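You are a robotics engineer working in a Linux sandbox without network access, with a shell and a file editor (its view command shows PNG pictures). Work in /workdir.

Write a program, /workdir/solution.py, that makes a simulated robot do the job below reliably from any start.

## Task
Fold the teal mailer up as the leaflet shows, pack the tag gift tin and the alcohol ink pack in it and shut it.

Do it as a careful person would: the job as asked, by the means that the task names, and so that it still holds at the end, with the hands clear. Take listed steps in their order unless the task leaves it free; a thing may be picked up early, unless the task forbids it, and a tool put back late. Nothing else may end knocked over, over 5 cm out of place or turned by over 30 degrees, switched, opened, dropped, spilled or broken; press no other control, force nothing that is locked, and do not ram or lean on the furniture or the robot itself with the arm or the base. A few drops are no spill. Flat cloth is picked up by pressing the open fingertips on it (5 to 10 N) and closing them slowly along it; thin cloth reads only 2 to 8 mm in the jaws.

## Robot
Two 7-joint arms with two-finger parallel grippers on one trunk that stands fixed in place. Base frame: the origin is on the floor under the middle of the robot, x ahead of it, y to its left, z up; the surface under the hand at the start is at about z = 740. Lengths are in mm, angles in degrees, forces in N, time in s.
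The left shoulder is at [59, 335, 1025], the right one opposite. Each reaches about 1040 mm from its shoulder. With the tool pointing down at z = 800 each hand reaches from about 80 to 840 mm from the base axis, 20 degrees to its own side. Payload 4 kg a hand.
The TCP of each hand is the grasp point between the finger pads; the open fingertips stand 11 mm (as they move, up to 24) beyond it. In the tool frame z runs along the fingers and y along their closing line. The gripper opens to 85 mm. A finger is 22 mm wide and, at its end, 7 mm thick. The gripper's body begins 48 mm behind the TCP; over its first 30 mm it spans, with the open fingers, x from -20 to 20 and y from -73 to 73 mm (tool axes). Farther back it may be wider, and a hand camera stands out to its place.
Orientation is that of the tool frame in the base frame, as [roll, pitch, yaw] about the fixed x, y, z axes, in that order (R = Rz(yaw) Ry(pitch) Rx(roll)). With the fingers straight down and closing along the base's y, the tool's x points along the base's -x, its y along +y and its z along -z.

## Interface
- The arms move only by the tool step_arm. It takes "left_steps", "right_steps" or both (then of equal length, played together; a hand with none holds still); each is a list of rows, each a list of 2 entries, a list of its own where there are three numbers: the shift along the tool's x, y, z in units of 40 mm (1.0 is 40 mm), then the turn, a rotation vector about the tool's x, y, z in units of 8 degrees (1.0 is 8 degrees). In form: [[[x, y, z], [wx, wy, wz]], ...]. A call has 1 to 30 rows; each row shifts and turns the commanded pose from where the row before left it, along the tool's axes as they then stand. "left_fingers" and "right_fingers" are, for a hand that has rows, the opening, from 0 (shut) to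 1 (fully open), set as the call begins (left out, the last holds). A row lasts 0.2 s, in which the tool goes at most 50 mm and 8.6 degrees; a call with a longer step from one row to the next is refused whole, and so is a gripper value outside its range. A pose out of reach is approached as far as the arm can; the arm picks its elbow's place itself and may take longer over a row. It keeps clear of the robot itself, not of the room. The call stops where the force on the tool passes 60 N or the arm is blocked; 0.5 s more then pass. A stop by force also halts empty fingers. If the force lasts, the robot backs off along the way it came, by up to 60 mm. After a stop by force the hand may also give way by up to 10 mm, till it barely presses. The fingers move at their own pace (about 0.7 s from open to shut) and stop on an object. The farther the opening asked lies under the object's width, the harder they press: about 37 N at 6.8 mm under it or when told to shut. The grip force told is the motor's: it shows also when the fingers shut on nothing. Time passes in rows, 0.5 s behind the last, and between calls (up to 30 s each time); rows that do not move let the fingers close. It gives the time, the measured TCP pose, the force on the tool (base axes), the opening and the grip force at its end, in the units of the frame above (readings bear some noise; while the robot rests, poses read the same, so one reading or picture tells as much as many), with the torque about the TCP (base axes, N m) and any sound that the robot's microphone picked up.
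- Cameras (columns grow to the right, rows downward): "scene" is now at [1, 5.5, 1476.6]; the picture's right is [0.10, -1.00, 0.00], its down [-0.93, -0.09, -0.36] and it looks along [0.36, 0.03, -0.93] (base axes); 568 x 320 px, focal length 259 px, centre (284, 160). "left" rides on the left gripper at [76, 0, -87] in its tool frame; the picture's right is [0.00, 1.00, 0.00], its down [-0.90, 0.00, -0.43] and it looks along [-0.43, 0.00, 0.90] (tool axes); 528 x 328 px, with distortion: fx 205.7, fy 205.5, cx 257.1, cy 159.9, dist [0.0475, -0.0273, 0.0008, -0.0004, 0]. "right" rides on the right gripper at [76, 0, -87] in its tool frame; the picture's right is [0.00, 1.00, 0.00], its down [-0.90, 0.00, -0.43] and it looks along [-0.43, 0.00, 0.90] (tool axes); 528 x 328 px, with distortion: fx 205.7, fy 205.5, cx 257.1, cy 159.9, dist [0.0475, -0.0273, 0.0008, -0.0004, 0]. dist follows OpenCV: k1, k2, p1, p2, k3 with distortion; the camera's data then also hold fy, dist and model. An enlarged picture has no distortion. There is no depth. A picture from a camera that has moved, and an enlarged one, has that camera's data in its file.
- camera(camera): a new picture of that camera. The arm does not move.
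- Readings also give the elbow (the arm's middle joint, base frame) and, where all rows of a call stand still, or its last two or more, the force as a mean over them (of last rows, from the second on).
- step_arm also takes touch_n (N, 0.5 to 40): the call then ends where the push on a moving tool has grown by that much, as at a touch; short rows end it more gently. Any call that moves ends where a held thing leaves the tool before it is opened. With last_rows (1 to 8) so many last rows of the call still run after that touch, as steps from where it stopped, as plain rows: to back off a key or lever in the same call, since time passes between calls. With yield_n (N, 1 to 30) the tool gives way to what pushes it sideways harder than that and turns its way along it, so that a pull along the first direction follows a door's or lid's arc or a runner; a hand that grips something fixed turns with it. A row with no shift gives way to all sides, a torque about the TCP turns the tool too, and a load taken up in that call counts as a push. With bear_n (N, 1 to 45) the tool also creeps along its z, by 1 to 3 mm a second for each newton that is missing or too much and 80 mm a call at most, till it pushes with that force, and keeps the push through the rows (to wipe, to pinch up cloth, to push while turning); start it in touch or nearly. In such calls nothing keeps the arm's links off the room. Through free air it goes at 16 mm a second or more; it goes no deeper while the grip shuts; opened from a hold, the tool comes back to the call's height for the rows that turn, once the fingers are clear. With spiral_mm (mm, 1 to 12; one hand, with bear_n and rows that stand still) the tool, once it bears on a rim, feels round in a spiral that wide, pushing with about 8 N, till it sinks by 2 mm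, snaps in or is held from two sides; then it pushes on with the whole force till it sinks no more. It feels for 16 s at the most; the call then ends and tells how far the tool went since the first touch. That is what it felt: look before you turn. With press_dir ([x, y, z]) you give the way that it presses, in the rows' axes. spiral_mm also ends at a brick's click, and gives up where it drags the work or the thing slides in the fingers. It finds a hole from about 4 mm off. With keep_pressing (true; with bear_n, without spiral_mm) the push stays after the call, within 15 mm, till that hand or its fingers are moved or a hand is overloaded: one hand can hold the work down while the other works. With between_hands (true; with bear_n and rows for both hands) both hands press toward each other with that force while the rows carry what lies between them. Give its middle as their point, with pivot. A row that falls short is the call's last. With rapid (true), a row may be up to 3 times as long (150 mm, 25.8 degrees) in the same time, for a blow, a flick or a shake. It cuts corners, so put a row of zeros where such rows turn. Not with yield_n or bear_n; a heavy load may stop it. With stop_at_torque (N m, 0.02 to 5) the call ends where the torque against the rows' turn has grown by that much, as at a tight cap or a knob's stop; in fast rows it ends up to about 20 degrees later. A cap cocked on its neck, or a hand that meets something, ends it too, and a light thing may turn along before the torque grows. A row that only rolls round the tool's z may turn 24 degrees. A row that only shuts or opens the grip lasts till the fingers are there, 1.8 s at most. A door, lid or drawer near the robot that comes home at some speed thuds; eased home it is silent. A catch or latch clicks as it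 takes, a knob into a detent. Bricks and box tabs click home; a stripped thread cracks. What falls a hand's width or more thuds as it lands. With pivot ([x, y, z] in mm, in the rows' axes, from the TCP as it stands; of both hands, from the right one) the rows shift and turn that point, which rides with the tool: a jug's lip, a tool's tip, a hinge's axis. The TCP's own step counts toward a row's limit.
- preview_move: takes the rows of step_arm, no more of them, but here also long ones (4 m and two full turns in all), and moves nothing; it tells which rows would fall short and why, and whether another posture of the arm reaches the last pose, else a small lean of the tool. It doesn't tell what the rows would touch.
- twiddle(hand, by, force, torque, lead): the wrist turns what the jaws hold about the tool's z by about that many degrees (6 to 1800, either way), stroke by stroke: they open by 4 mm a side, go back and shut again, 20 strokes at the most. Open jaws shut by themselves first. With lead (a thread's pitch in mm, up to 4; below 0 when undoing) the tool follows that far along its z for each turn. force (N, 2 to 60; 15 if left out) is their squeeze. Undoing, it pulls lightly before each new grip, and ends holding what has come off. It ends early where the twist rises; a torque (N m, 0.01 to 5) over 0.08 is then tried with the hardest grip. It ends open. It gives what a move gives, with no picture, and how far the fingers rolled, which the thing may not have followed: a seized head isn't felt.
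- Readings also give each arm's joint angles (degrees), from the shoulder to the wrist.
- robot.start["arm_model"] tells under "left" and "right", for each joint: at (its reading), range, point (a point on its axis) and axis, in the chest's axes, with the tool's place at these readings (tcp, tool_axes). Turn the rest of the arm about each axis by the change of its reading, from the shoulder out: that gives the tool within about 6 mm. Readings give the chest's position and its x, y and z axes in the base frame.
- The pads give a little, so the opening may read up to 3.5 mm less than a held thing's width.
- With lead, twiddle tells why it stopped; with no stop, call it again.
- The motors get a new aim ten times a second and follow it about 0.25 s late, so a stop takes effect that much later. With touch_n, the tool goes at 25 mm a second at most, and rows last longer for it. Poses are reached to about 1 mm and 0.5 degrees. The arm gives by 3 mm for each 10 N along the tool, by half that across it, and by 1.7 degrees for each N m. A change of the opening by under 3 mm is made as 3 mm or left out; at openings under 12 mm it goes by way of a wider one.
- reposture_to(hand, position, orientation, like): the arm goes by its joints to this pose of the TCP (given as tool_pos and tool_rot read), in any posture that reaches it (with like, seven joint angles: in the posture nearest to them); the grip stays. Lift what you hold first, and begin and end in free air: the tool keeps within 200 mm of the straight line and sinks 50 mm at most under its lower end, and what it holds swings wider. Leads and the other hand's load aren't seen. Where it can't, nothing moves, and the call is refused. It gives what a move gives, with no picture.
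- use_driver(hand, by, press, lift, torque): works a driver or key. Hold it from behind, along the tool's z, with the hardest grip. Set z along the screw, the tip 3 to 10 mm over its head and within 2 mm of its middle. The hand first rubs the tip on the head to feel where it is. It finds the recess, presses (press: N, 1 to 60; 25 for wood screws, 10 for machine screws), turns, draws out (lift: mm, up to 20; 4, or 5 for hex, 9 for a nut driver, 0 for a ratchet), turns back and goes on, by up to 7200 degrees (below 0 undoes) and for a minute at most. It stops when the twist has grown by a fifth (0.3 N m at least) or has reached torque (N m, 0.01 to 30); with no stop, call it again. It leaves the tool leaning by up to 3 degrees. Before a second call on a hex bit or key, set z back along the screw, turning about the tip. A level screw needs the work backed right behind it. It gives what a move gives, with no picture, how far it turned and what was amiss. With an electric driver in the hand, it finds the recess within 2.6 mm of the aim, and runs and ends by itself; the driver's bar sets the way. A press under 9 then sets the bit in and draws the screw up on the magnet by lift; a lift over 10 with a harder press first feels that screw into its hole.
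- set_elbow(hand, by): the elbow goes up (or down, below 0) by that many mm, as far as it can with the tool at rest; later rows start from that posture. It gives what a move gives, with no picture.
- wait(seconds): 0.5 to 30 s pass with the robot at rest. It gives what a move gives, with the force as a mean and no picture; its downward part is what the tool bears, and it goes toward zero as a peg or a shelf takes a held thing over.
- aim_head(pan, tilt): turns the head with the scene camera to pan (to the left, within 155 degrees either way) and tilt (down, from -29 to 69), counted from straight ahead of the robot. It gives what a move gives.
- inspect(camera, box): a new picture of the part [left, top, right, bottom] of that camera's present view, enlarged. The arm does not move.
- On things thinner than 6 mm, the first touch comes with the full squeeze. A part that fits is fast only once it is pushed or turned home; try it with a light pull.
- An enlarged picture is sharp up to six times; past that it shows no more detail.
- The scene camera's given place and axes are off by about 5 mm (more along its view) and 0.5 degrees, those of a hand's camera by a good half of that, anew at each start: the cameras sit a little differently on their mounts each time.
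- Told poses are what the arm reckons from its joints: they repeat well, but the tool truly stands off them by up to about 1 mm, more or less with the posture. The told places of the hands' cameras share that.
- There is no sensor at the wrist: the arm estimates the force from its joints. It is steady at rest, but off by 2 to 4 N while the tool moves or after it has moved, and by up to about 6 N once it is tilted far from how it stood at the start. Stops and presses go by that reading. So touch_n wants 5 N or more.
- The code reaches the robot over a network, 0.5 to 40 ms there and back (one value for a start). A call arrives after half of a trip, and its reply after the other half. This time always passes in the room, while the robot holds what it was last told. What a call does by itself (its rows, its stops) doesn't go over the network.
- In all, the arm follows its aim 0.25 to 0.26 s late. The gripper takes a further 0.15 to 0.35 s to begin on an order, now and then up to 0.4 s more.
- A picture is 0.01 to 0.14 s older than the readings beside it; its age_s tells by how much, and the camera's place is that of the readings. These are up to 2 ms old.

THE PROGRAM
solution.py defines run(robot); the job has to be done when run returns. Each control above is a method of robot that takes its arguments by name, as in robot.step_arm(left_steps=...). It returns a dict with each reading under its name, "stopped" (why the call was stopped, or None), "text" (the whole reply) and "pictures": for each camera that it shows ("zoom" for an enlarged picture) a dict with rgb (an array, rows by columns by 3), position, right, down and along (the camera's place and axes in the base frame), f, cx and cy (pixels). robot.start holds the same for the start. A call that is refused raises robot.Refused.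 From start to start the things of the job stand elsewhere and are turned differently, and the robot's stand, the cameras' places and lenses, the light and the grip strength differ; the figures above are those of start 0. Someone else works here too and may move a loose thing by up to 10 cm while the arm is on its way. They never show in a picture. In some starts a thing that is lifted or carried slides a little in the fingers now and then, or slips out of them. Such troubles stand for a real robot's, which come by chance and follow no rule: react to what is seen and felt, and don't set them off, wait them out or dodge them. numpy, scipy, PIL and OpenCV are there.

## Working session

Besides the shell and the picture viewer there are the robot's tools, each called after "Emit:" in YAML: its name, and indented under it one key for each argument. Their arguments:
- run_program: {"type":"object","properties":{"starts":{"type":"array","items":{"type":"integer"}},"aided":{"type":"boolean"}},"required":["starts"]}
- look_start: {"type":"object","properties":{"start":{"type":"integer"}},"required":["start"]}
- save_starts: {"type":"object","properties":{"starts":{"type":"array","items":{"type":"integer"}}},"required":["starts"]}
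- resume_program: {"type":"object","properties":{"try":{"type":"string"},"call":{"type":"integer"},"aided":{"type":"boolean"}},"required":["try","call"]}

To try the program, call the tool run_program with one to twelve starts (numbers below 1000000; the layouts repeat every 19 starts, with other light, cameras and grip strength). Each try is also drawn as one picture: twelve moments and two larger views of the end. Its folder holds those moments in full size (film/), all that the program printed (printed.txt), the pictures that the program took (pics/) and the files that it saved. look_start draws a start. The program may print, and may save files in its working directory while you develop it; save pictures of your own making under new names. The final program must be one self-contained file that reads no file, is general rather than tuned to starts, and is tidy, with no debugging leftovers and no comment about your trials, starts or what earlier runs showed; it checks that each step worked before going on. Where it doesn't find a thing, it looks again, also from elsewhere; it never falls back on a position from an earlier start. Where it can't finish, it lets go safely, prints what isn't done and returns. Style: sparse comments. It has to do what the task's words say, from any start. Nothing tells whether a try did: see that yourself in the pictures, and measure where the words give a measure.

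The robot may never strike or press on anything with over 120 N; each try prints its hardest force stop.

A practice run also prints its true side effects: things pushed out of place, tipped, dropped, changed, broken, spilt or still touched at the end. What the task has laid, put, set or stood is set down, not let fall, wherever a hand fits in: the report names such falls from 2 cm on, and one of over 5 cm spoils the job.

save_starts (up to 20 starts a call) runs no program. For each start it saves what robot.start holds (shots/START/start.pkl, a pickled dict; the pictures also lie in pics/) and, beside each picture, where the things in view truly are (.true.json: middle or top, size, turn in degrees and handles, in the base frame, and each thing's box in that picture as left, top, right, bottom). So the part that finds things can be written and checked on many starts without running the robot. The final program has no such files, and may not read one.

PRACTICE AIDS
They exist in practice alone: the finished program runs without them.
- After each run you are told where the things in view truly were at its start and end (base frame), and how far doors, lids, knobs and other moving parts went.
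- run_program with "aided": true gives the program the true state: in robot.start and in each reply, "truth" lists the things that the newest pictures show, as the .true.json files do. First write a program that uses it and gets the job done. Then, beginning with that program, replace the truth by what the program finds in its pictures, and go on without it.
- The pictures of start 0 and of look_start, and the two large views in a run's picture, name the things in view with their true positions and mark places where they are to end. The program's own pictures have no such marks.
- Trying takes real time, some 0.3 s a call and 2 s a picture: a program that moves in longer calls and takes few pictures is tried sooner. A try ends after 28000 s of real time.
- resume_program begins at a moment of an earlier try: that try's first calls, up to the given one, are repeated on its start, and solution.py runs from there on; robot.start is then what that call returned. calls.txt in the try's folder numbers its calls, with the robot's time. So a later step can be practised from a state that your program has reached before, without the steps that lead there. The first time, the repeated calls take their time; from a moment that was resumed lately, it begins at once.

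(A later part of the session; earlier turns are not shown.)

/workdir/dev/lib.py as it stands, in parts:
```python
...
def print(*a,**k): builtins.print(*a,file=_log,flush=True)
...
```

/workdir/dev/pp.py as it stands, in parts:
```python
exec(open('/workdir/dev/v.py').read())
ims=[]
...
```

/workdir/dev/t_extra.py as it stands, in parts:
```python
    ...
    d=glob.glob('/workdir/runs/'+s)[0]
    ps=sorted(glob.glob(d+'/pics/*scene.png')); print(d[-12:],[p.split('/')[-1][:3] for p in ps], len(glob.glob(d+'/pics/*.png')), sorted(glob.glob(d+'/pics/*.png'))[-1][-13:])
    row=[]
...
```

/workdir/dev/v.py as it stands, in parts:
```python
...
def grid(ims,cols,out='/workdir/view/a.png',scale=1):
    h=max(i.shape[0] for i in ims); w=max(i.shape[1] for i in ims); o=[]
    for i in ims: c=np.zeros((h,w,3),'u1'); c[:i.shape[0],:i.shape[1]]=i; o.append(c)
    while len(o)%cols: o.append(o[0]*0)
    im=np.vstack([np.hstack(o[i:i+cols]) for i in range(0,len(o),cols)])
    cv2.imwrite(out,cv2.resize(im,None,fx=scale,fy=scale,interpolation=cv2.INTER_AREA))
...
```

```bash
cd /workdir; cat > /tmp/chk.py <<'E'
exec(open('/workdir/dev/v.py').read())
ds=sorted(glob.glob('/workdir/runs/09[23]_start*'))
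ims=[];ends=[]
for d in ds:
    z=sorted(glob.glob(d+'/pics/*zoom.png'))
    s=sorted(glob.glob(d+'/pics/*scene.png'))[-1]; n=int(s.split('/')[-1][:3])
    ink=[p for p in z if int(p.split('/')[-1][:3])<n][-1]
    row=[]
    for p in (ink,z[-3],z[-1]):
        im=cv2.imread(p); k=140/max(im.shape[:2]); im=cv2.resize(im,None,fx=k,fy=k,interpolation=cv2.INTER_AREA)
        c=np.zeros((140,140,3),'u1'); c[:im.shape[0],:im.shape[1]]=im[:140,:140]; row.append(c)
    c=np.hstack(row); cv2.putText(c,d[-3:],(4,14),0,.5,(0,255,255)); ims.append(c)
grid(ims,3)
E
python3 /tmp/chk.py
python3 - <<'E'
import glob
for d in sorted(glob.glob('/workdir/runs/09[23]_start*')):
    c=[l.split()[3] for l in open(d+'/calls.txt') if l[0].isdigit()]
    print(d[-3:],{k:c.count(k) for k in sorted(set(c))})
E
```

```text
125 {'aim_head': 1, 'camera': 83, 'inspect': 52, 'reposture_to': 3, 'set_elbow': 6, 'step_arm': 305, 'wait': 12}
126 {'aim_head': 1, 'camera': 87, 'inspect': 55, 'reposture_to': 3, 'set_elbow': 4, 'step_arm': 317, 'wait': 12}
127 {'aim_head': 1, 'camera': 86, 'inspect': 56, 'reposture_to': 4, 'set_elbow': 4, 'step_arm': 318, 'wait': 12}
128 {'aim_head': 1, 'camera': 84, 'inspect': 51, 'reposture_to': 3, 'set_elbow': 7, 'step_arm': 310, 'wait': 12}
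129 {'aim_head': 1, 'camera': 88, 'inspect': 56, 'reposture_to': 3, 'set_elbow': 8, 'step_arm': 317, 'wait': 12}
130 {'aim_head': 1, 'camera': 85, 'inspect': 52, 'reposture_to': 3, 'set_elbow': 7, 'step_arm': 317, 'wait': 12}
131 {'aim_head': 1, 'camera': 91, 'inspect': 58, 'reposture_to': 3, 'set_elbow': 9, 'step_arm': 341, 'wait': 12}
132 {'aim_head': 1, 'camera': 86, 'inspect': 55, 'reposture_to': 3, 'set_elbow': 6, 'step_arm': 324, 'wait': 12}
133 {'aim_head': 1, 'camera': 86, 'inspect': 50, 'reposture_to': 3, 'set_elbow': 5, 'step_arm': 310, 'wait': 12}
134 {'aim_head': 1, 'camera': 85, 'inspect': 52, 'reposture_to': 3, 'set_elbow': 9, 'step_arm': 326, 'wait': 12}
135 {'aim_head': 1, 'camera': 80, 'inspect': 49, 'reposture_to': 3, 'set_elbow': 6, 'step_arm': 291, 'wait': 12}
136 {'aim_head': 1, 'camera': 82, 'inspect': 53, 'reposture_to': 2, 'set_elbow': 8, 'step_arm': 302, 'wait': 12}
137 {'aim_head': 1, 'camera': 87, 'inspect': 56, 'reposture_to': 3, 'set_elbow': 6, 'step_arm': 326, 'wait': 12}
138 {'aim_head': 1, 'camera': 90, 'inspect': 56, 'reposture_to': 3, 'set_elbow': 6, 'step_arm': 328, 'wait': 12}
139 {'aim_head': 1, 'camera': 93, 'inspect': 57, 'reposture_to': 3, 'set_elbow': 6, 'step_arm': 348, 'wait': 12}
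140 {'aim_head': 1, 'camera': 81, 'inspect': 52, 'reposture_to': 3, 'set_elbow': 7, 'step_arm': 295, 'wait': 12}
141 {'aim_head': 1, 'camera': 91, 'inspect': 58, 'reposture_to': 3, 'set_elbow': 6, 'step_arm': 361, 'wait': 12}
142 {'aim_head': 1, 'camera': 83, 'inspect': 53, 'reposture_to': 5, 'set_elbow': 6, 'step_arm': 312, 'wait': 12}
143 {'aim_head': 1, 'camera': 89, 'inspect': 55, 'reposture_to': 4, 'set_elbow': 5, 'step_arm': 330, 'wait': 12}
```

View /workdir/view/a.png

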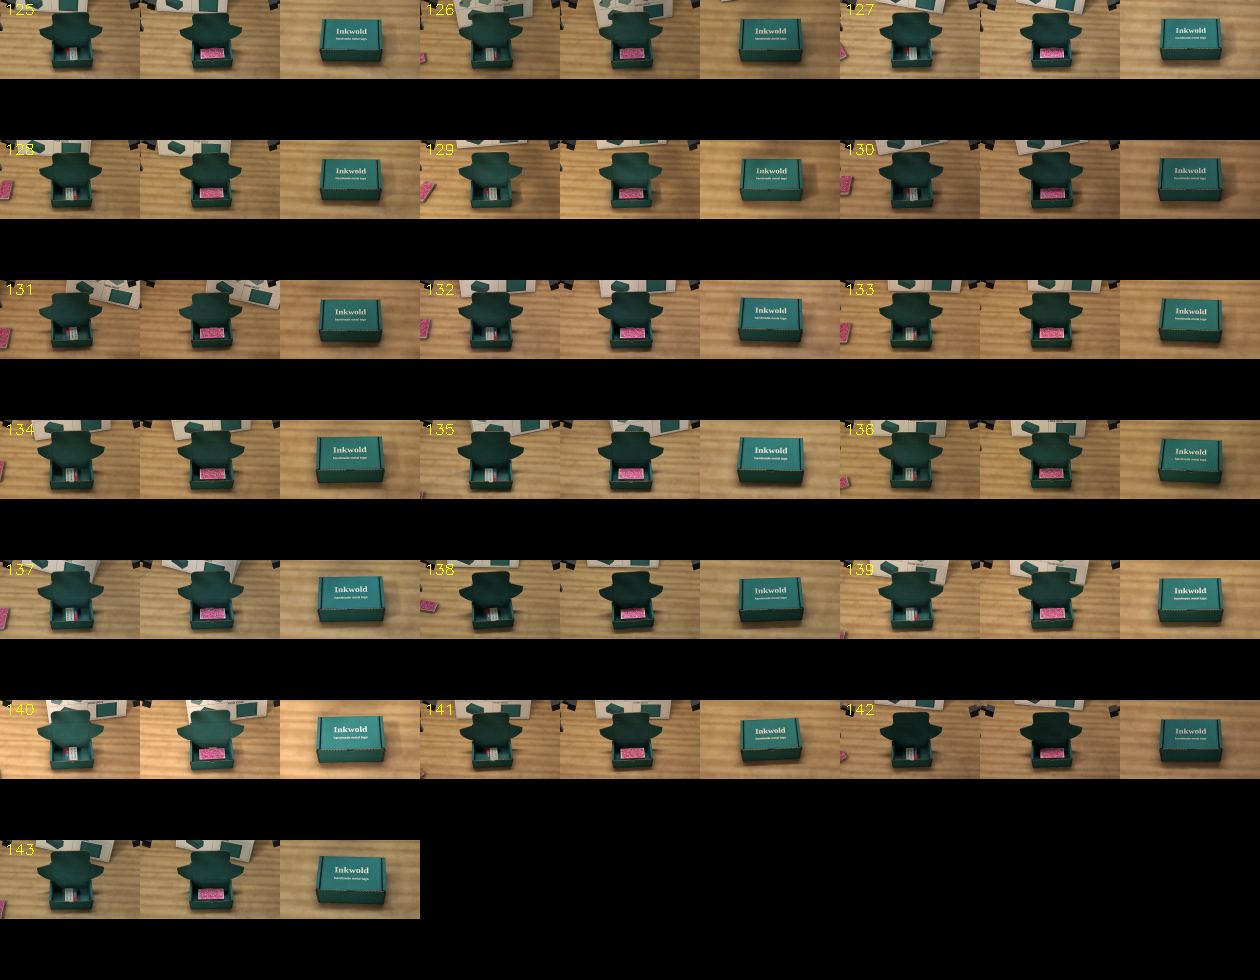

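```bash
cd /workdir; ls view | head -30; ls runs | head -8; ls runs/001*/pics 2>/dev/null | grep png | head -20; python3 -m pyflakes solution.py 2>&1 | head; awk '{ if (length($0)>m) m=length($0) } END {print "maxlen", m}' solution.py; grep -nE "#|open\(|print\(|truth|pickle" solution.py
```

```text
a.png
b.png
002_start1
003_start5
004_start5
005_start5
006_start5
007_start5
008_start5
009_start5
python3.13: No module named pyflakes
maxlen 138
492:    # Looking
587:    # Moving
710:    # Carrying
813:    # Sliding the blank
891:    # Folding
1061:    # Packing and shutting
1080:            # It has slipped into the box: lay it flat in the middle and take it again if the fingers get round it.
1225:            print(f"Not done: {', '.join(left[0] for left in steps[k:])} ({trouble}).")
```

```bash
cd /workdir; ls -d runs/002_start1/pics/*.png | head -20; find . -iname "*leaf*" | head; python3 - <<'E'
import ast,re
s=open('/workdir/solution.py').read(); t=ast.parse(s)
for n in ast.walk(t):
    if isinstance(n,(ast.FunctionDef,ast.ClassDef)) and len(re.findall(r'\b'+n.name+r'\b',s))<2: print('unused',n.name)
for n in t.body:
    if isinstance(n,ast.Assign):
        for g in ast.walk(n.targets[0]):
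            if isinstance(g,ast.Name) and len(re.findall(r'\b'+g.id+r'\b',s))<2: print('unused',g.id)
E
ls runs/092_start131/pics | grep png | head -12; ls -d runs/*start0* | head -3; ls /workdir
```

```text
runs/002_start1/pics/000_left.png
runs/002_start1/pics/000_right.png
runs/002_start1/pics/000_scene.png
runs/002_start1/pics/001_zoom.png
runs/002_start1/pics/002_zoom.png
runs/002_start1/pics/003_zoom.png
runs/002_start1/pics/004_zoom.png
runs/002_start1/pics/005_zoom.png
runs/002_start1/pics/006_zoom.png
unused run
000_left.png
000_right.png
000_scene.png
006_left.png
007_right.png
010_left.png
011_right.png
012_scene.png
013_zoom.png
016_zoom.png
017_left.png
018_right.png
runs/075_start0
dev
pics
runs
shots
solution.py
start0
view
```

```bash
cd /workdir; python3 - <<'E'
exec(open('/workdir/dev/v.py').read())
ims=[cv2.imread(p) for p in sorted(glob.glob('/workdir/runs/002_start1/pics/*zoom.png'))]
print([i.shape for i in ims]); grid(ims,2,scale=1)
E
```

```text
[(320, 568, 3), (320, 568, 3), (320, 568, 3), (320, 568, 3), (320, 568, 3), (320, 568, 3)]
```

View /workdir/view/a.png

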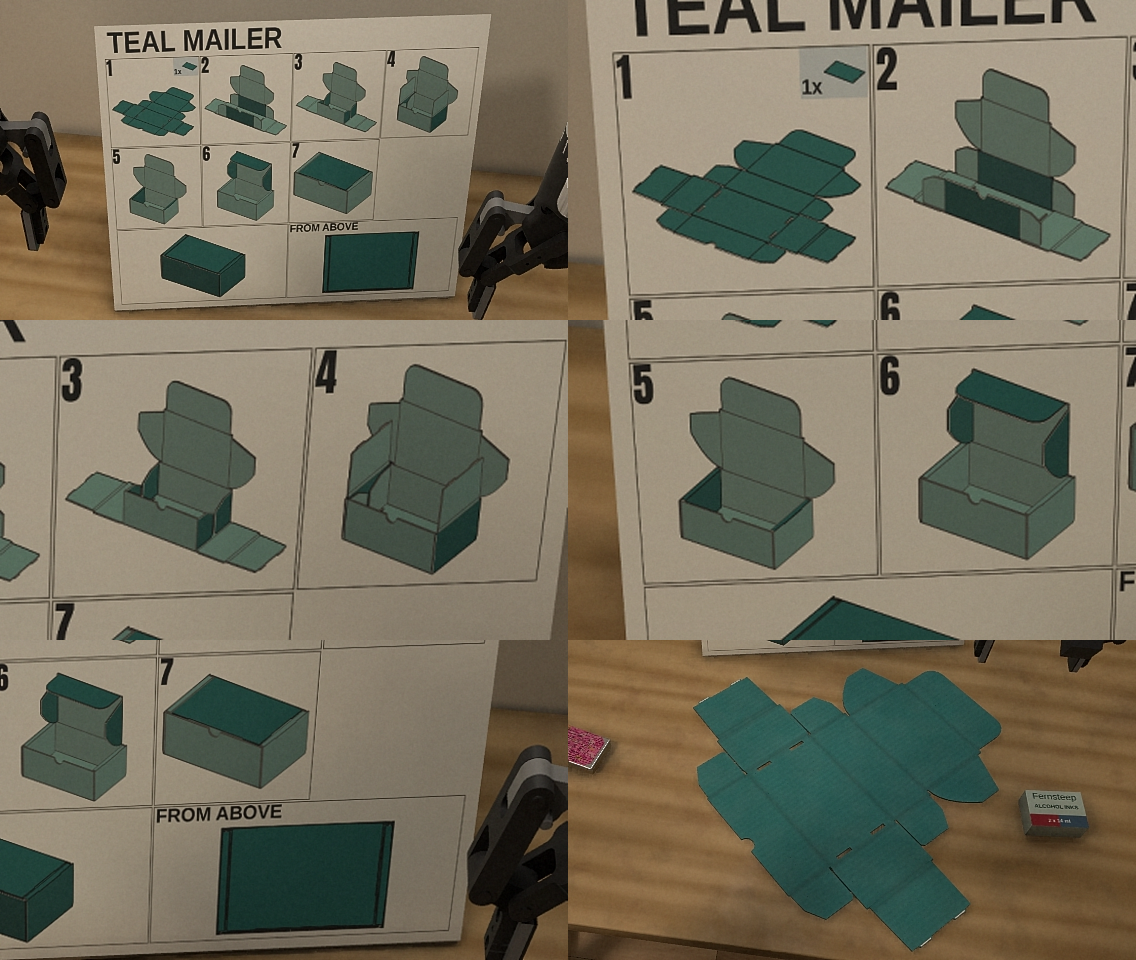

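```bash
cd /workdir; for d in $(ls -d runs/0[6-9]*); do n=$(grep -c '^[0-9]' $d/calls.txt 2>/dev/null); t=$(grep -c truth $d/solution.py 2>/dev/null); echo "${d#runs/} calls=$n truth=$t | $(head -1 $d/calls.txt | cut -c1-70) | $(tail -1 $d/printed.txt | cut -c1-70)"; done | grep -vE "^09[23]" | cut -c1-170 | tail -110
```

```text
060_start21 calls=18 truth=7 | 1 0.0 s camera | 
060_start32 calls=16 truth=7 | 1 0.1 s camera | 
061_start13 calls=66 truth=7 | 1 1.1 s aim_head | 
061_start14 calls=79 truth=7 | 1 1.3 s aim_head | 
061_start6 calls=115 truth=7 | 1 1.1 s aim_head | Not done: turning the blank (the blank does not come into place).
062_start13 calls=52 truth=7 | 1 1.1 s aim_head | 
062_start14 calls=83 truth=7 | 1 1.3 s aim_head | 
062_start6 calls=93 truth=7 | 1 1.1 s aim_head | 
063_start13 calls=54 truth=8 | 1 1.1 s aim_head | Not done: turning the blank (x).
064_start13 calls=69 truth=7 | 1 1.1 s aim_head | 
064_start17 calls=97 truth=7 | 1 1.1 s aim_head | 
064_start6 calls=142 truth=7 | 1 1.1 s aim_head | Not done: turning the blank (the blank does not come into place).
065_start13 calls=169 truth=8 | 1 1.1 s aim_head | 
066_start14 calls=71 truth=7 | 1 1.3 s aim_head | 
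066_start15 calls=49 truth=7 | 1 1.1 s aim_head | 
066_start4 calls=49 truth=7 | 1 1.1 s aim_head | 
066_start6 calls=73 truth=7 | 1 1.1 s aim_head | 
067_start10 calls=148 truth=7 | 1 1.1 s aim_head | Not done: the front wall, the right ears, the left ears, the right sid
067_start13 calls=154 truth=7 | 1 1.1 s aim_head | Not done: the front wall, the right ears, the left ears, the right sid
068_start13 calls=171 truth=7 | 1 1.1 s aim_head | Not done: the right ears, the left ears, the right side, the left side
069_start13 calls=280 truth=8 | 1 1.1 s aim_head | 
070_start10 calls=149 truth=7 | 1 1.1 s aim_head | Not done: the front wall, the right ears, the left ears, the right sid
071_start10 calls=232 truth=8 | 1 1.1 s aim_head | 
072_start10 calls=242 truth=7 | 1 1.1 s aim_head | Not done: the right side, the left side (stopped in row 3 (right hand)
072_start13 calls=249 truth=7 | 1 1.1 s aim_head | Not done: the right side, the left side (stopped in row 3 (right hand)
073_start10 calls=248 truth=7 | 1 1.1 s aim_head | Not done: the right side, the left side, packing the alcohol ink pack,
074_start10 calls=441 truth=7 | 1 1.1 s aim_head | 
075_start0 calls=561 truth=7 | 1 1.1 s aim_head | 
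075_start1 calls=526 truth=7 | 1 1.1 s aim_head | Not done: the right side, the left side, packing the alcohol ink pack,
075_start2 calls=540 truth=7 | 1 1.1 s aim_head | 
075_start3 calls=627 truth=7 | 1 1.1 s aim_head | 
075_start5 calls=645 truth=7 | 1 1.1 s aim_head | 
075_start7 calls=487 truth=7 | 1 1.1 s aim_head | Not done: the right side, the left side, packing the alcohol ink pack,
076_start1 calls=691 truth=7 | 1 1.1 s aim_head | Not done: the left side (the left inner panel does not come up).
077_start7 calls=409 truth=7 | 1 1.1 s aim_head | 
078_start3 calls=369 truth=9 | 1 1.1 s aim_head | 
079_start3 calls=475 truth=8 | 1 1.1 s aim_head | 
080_start1 calls=515 truth=7 | 1 1.2 s aim_head | 
080_start11 calls=325 truth=7 | 1 1.1 s aim_head | Not done: the left ears, the right side, the left side, packing the al
080_start12 calls=499 truth=7 | 1 1.1 s aim_head | 
080_start4 calls=487 truth=7 | 1 1.2 s aim_head | 
080_start6 calls=532 truth=7 | 1 1.1 s aim_head | 
080_start7 calls=415 truth=7 | 1 1.1 s aim_head | Not done: packing the alcohol ink pack, packing the tag gift tin, the 
080_start8 calls=453 truth=7 | 1 1.1 s aim_head | 
080_start9 calls=512 truth=7 | 1 1.1 s aim_head | 
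081_start8 calls=440 truth=8 | 1 1.1 s aim_head | <run_path>.Stuck: the mailer is not seen where and how it should be
082_start11 calls=779 truth=7 | 1 1.1 s aim_head | Not done: the right side, the left side, packing the alcohol ink pack,
082_start13 calls=491 truth=7 | 1 1.1 s aim_head | 
082_start14 calls=544 truth=7 | 1 1.3 s aim_head | 
082_start15 calls=508 truth=7 | 1 1.1 s aim_head | 
082_start16 calls=549 truth=7 | 1 1.1 s aim_head | 
082_start17 calls=555 truth=7 | 1 1.1 s aim_head | 
082_start18 calls=518 truth=7 | 1 1.2 s aim_head | 
082_start7 calls=512 truth=7 | 1 1.1 s aim_head | 
083_start106 calls=440 truth=0 | 1 1.2 s aim_head | 
083_start107 calls=501 truth=0 | 1 1.1 s aim_head | 
083_start108 calls=492 truth=0 | 1 1.1 s aim_head | 
083_start109 calls=591 truth=0 | 1 1.1 s aim_head | 
083_start110 calls=515 truth=0 | 1 1.2 s aim_head | 
083_start111 calls=517 truth=0 | 1 1.1 s aim_head | 
083_start112 calls=511 truth=0 | 1 1.2 s aim_head | 
083_start113 calls=470 truth=0 | 1 1.1 s aim_head | 
083_start114 calls=502 truth=0 | 1 1.1 s aim_head | 
083_start115 calls=529 truth=0 | 1 1.1 s aim_head | 
084_start116 calls=540 truth=0 | 1 1.1 s aim_head | 
084_start117 calls=477 truth=0 | 1 1.1 s aim_head | 
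084_start118 calls=481 truth=0 | 1 1.1 s aim_head | 
084_start119 calls=486 truth=0 | 1 1.1 s aim_head | 
084_start120 calls=600 truth=0 | 1 1.1 s aim_head | 
084_start121 calls=443 truth=0 | 1 1.1 s aim_head | 
084_start122 calls=523 truth=0 | 1 1.1 s aim_head | 
084_start123 calls=431 truth=0 | 1 1.1 s aim_head | Not done: packing the tag gift tin, the wings, shutting the lid (the t
084_start124 calls=492 truth=0 | 1 1.1 s aim_head | 
085_start107 calls=466 truth=7 | 1 1.1 s aim_head | 
085_start109 calls=571 truth=7 | 1 1.1 s aim_head | 
085_start120 calls=510 truth=7 | 1 1.1 s aim_head | 
085_start123 calls=443 truth=7 | 1 1.1 s aim_head | 
085_start124 calls=485 truth=7 | 1 1.1 s aim_head | 
086_start107 calls=475 truth=9 | 1 1.1 s aim_head | 
087_start123 calls=500 truth=9 | 1 1.1 s aim_head | 
088_start123 calls=517 truth=9 | 1 1.1 s aim_head | 
089_start123 calls=453 truth=9 | 1 1.1 s aim_head | 
090_start123 calls=541 truth=9 | 1 1.1 s aim_head | 
091_start123 calls=550 truth=9 | 1 1.1 s aim_head | 
```

```bash
cd /workdir; ls -d runs/00[0-3]* runs/*start1 | sort -u; for d in runs/002_start1; do echo "== $d"; wc -l $d/solution.py; cat $d/solution.py | head -20; cat $d/calls.txt | head; done; cmp solution.py runs/093_start143/solution.py && echo "solution.py is the tested build"
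```

```text
runs/002_start1
runs/003_start5
runs/075_start1
runs/076_start1
runs/080_start1
== runs/002_start1
9 runs/002_start1/solution.py
import numpy as np
def run(robot):
    r=robot.inspect(camera="scene", box=[250,8,375,104]); print(r['text']); print({k:(v.shape if k=='rgb' else v) for k,v in r['pictures']['zoom'].items()})
    robot.inspect(camera="scene", box=[255,20,315,55])
    robot.inspect(camera="scene", box=[310,20,370,55])
    robot.inspect(camera="scene", box=[255,48,315,83])
    robot.inspect(camera="scene", box=[300,48,370,100])
    robot.inspect(camera="scene", box=[250,95,390,220])
    print([m for m in dir(robot)])
1 0.0 s inspect
2 0.1 s inspect
3 0.1 s inspect
4 0.1 s inspect
5 0.1 s inspect
6 0.2 s inspect
solution.py is the tested build
```

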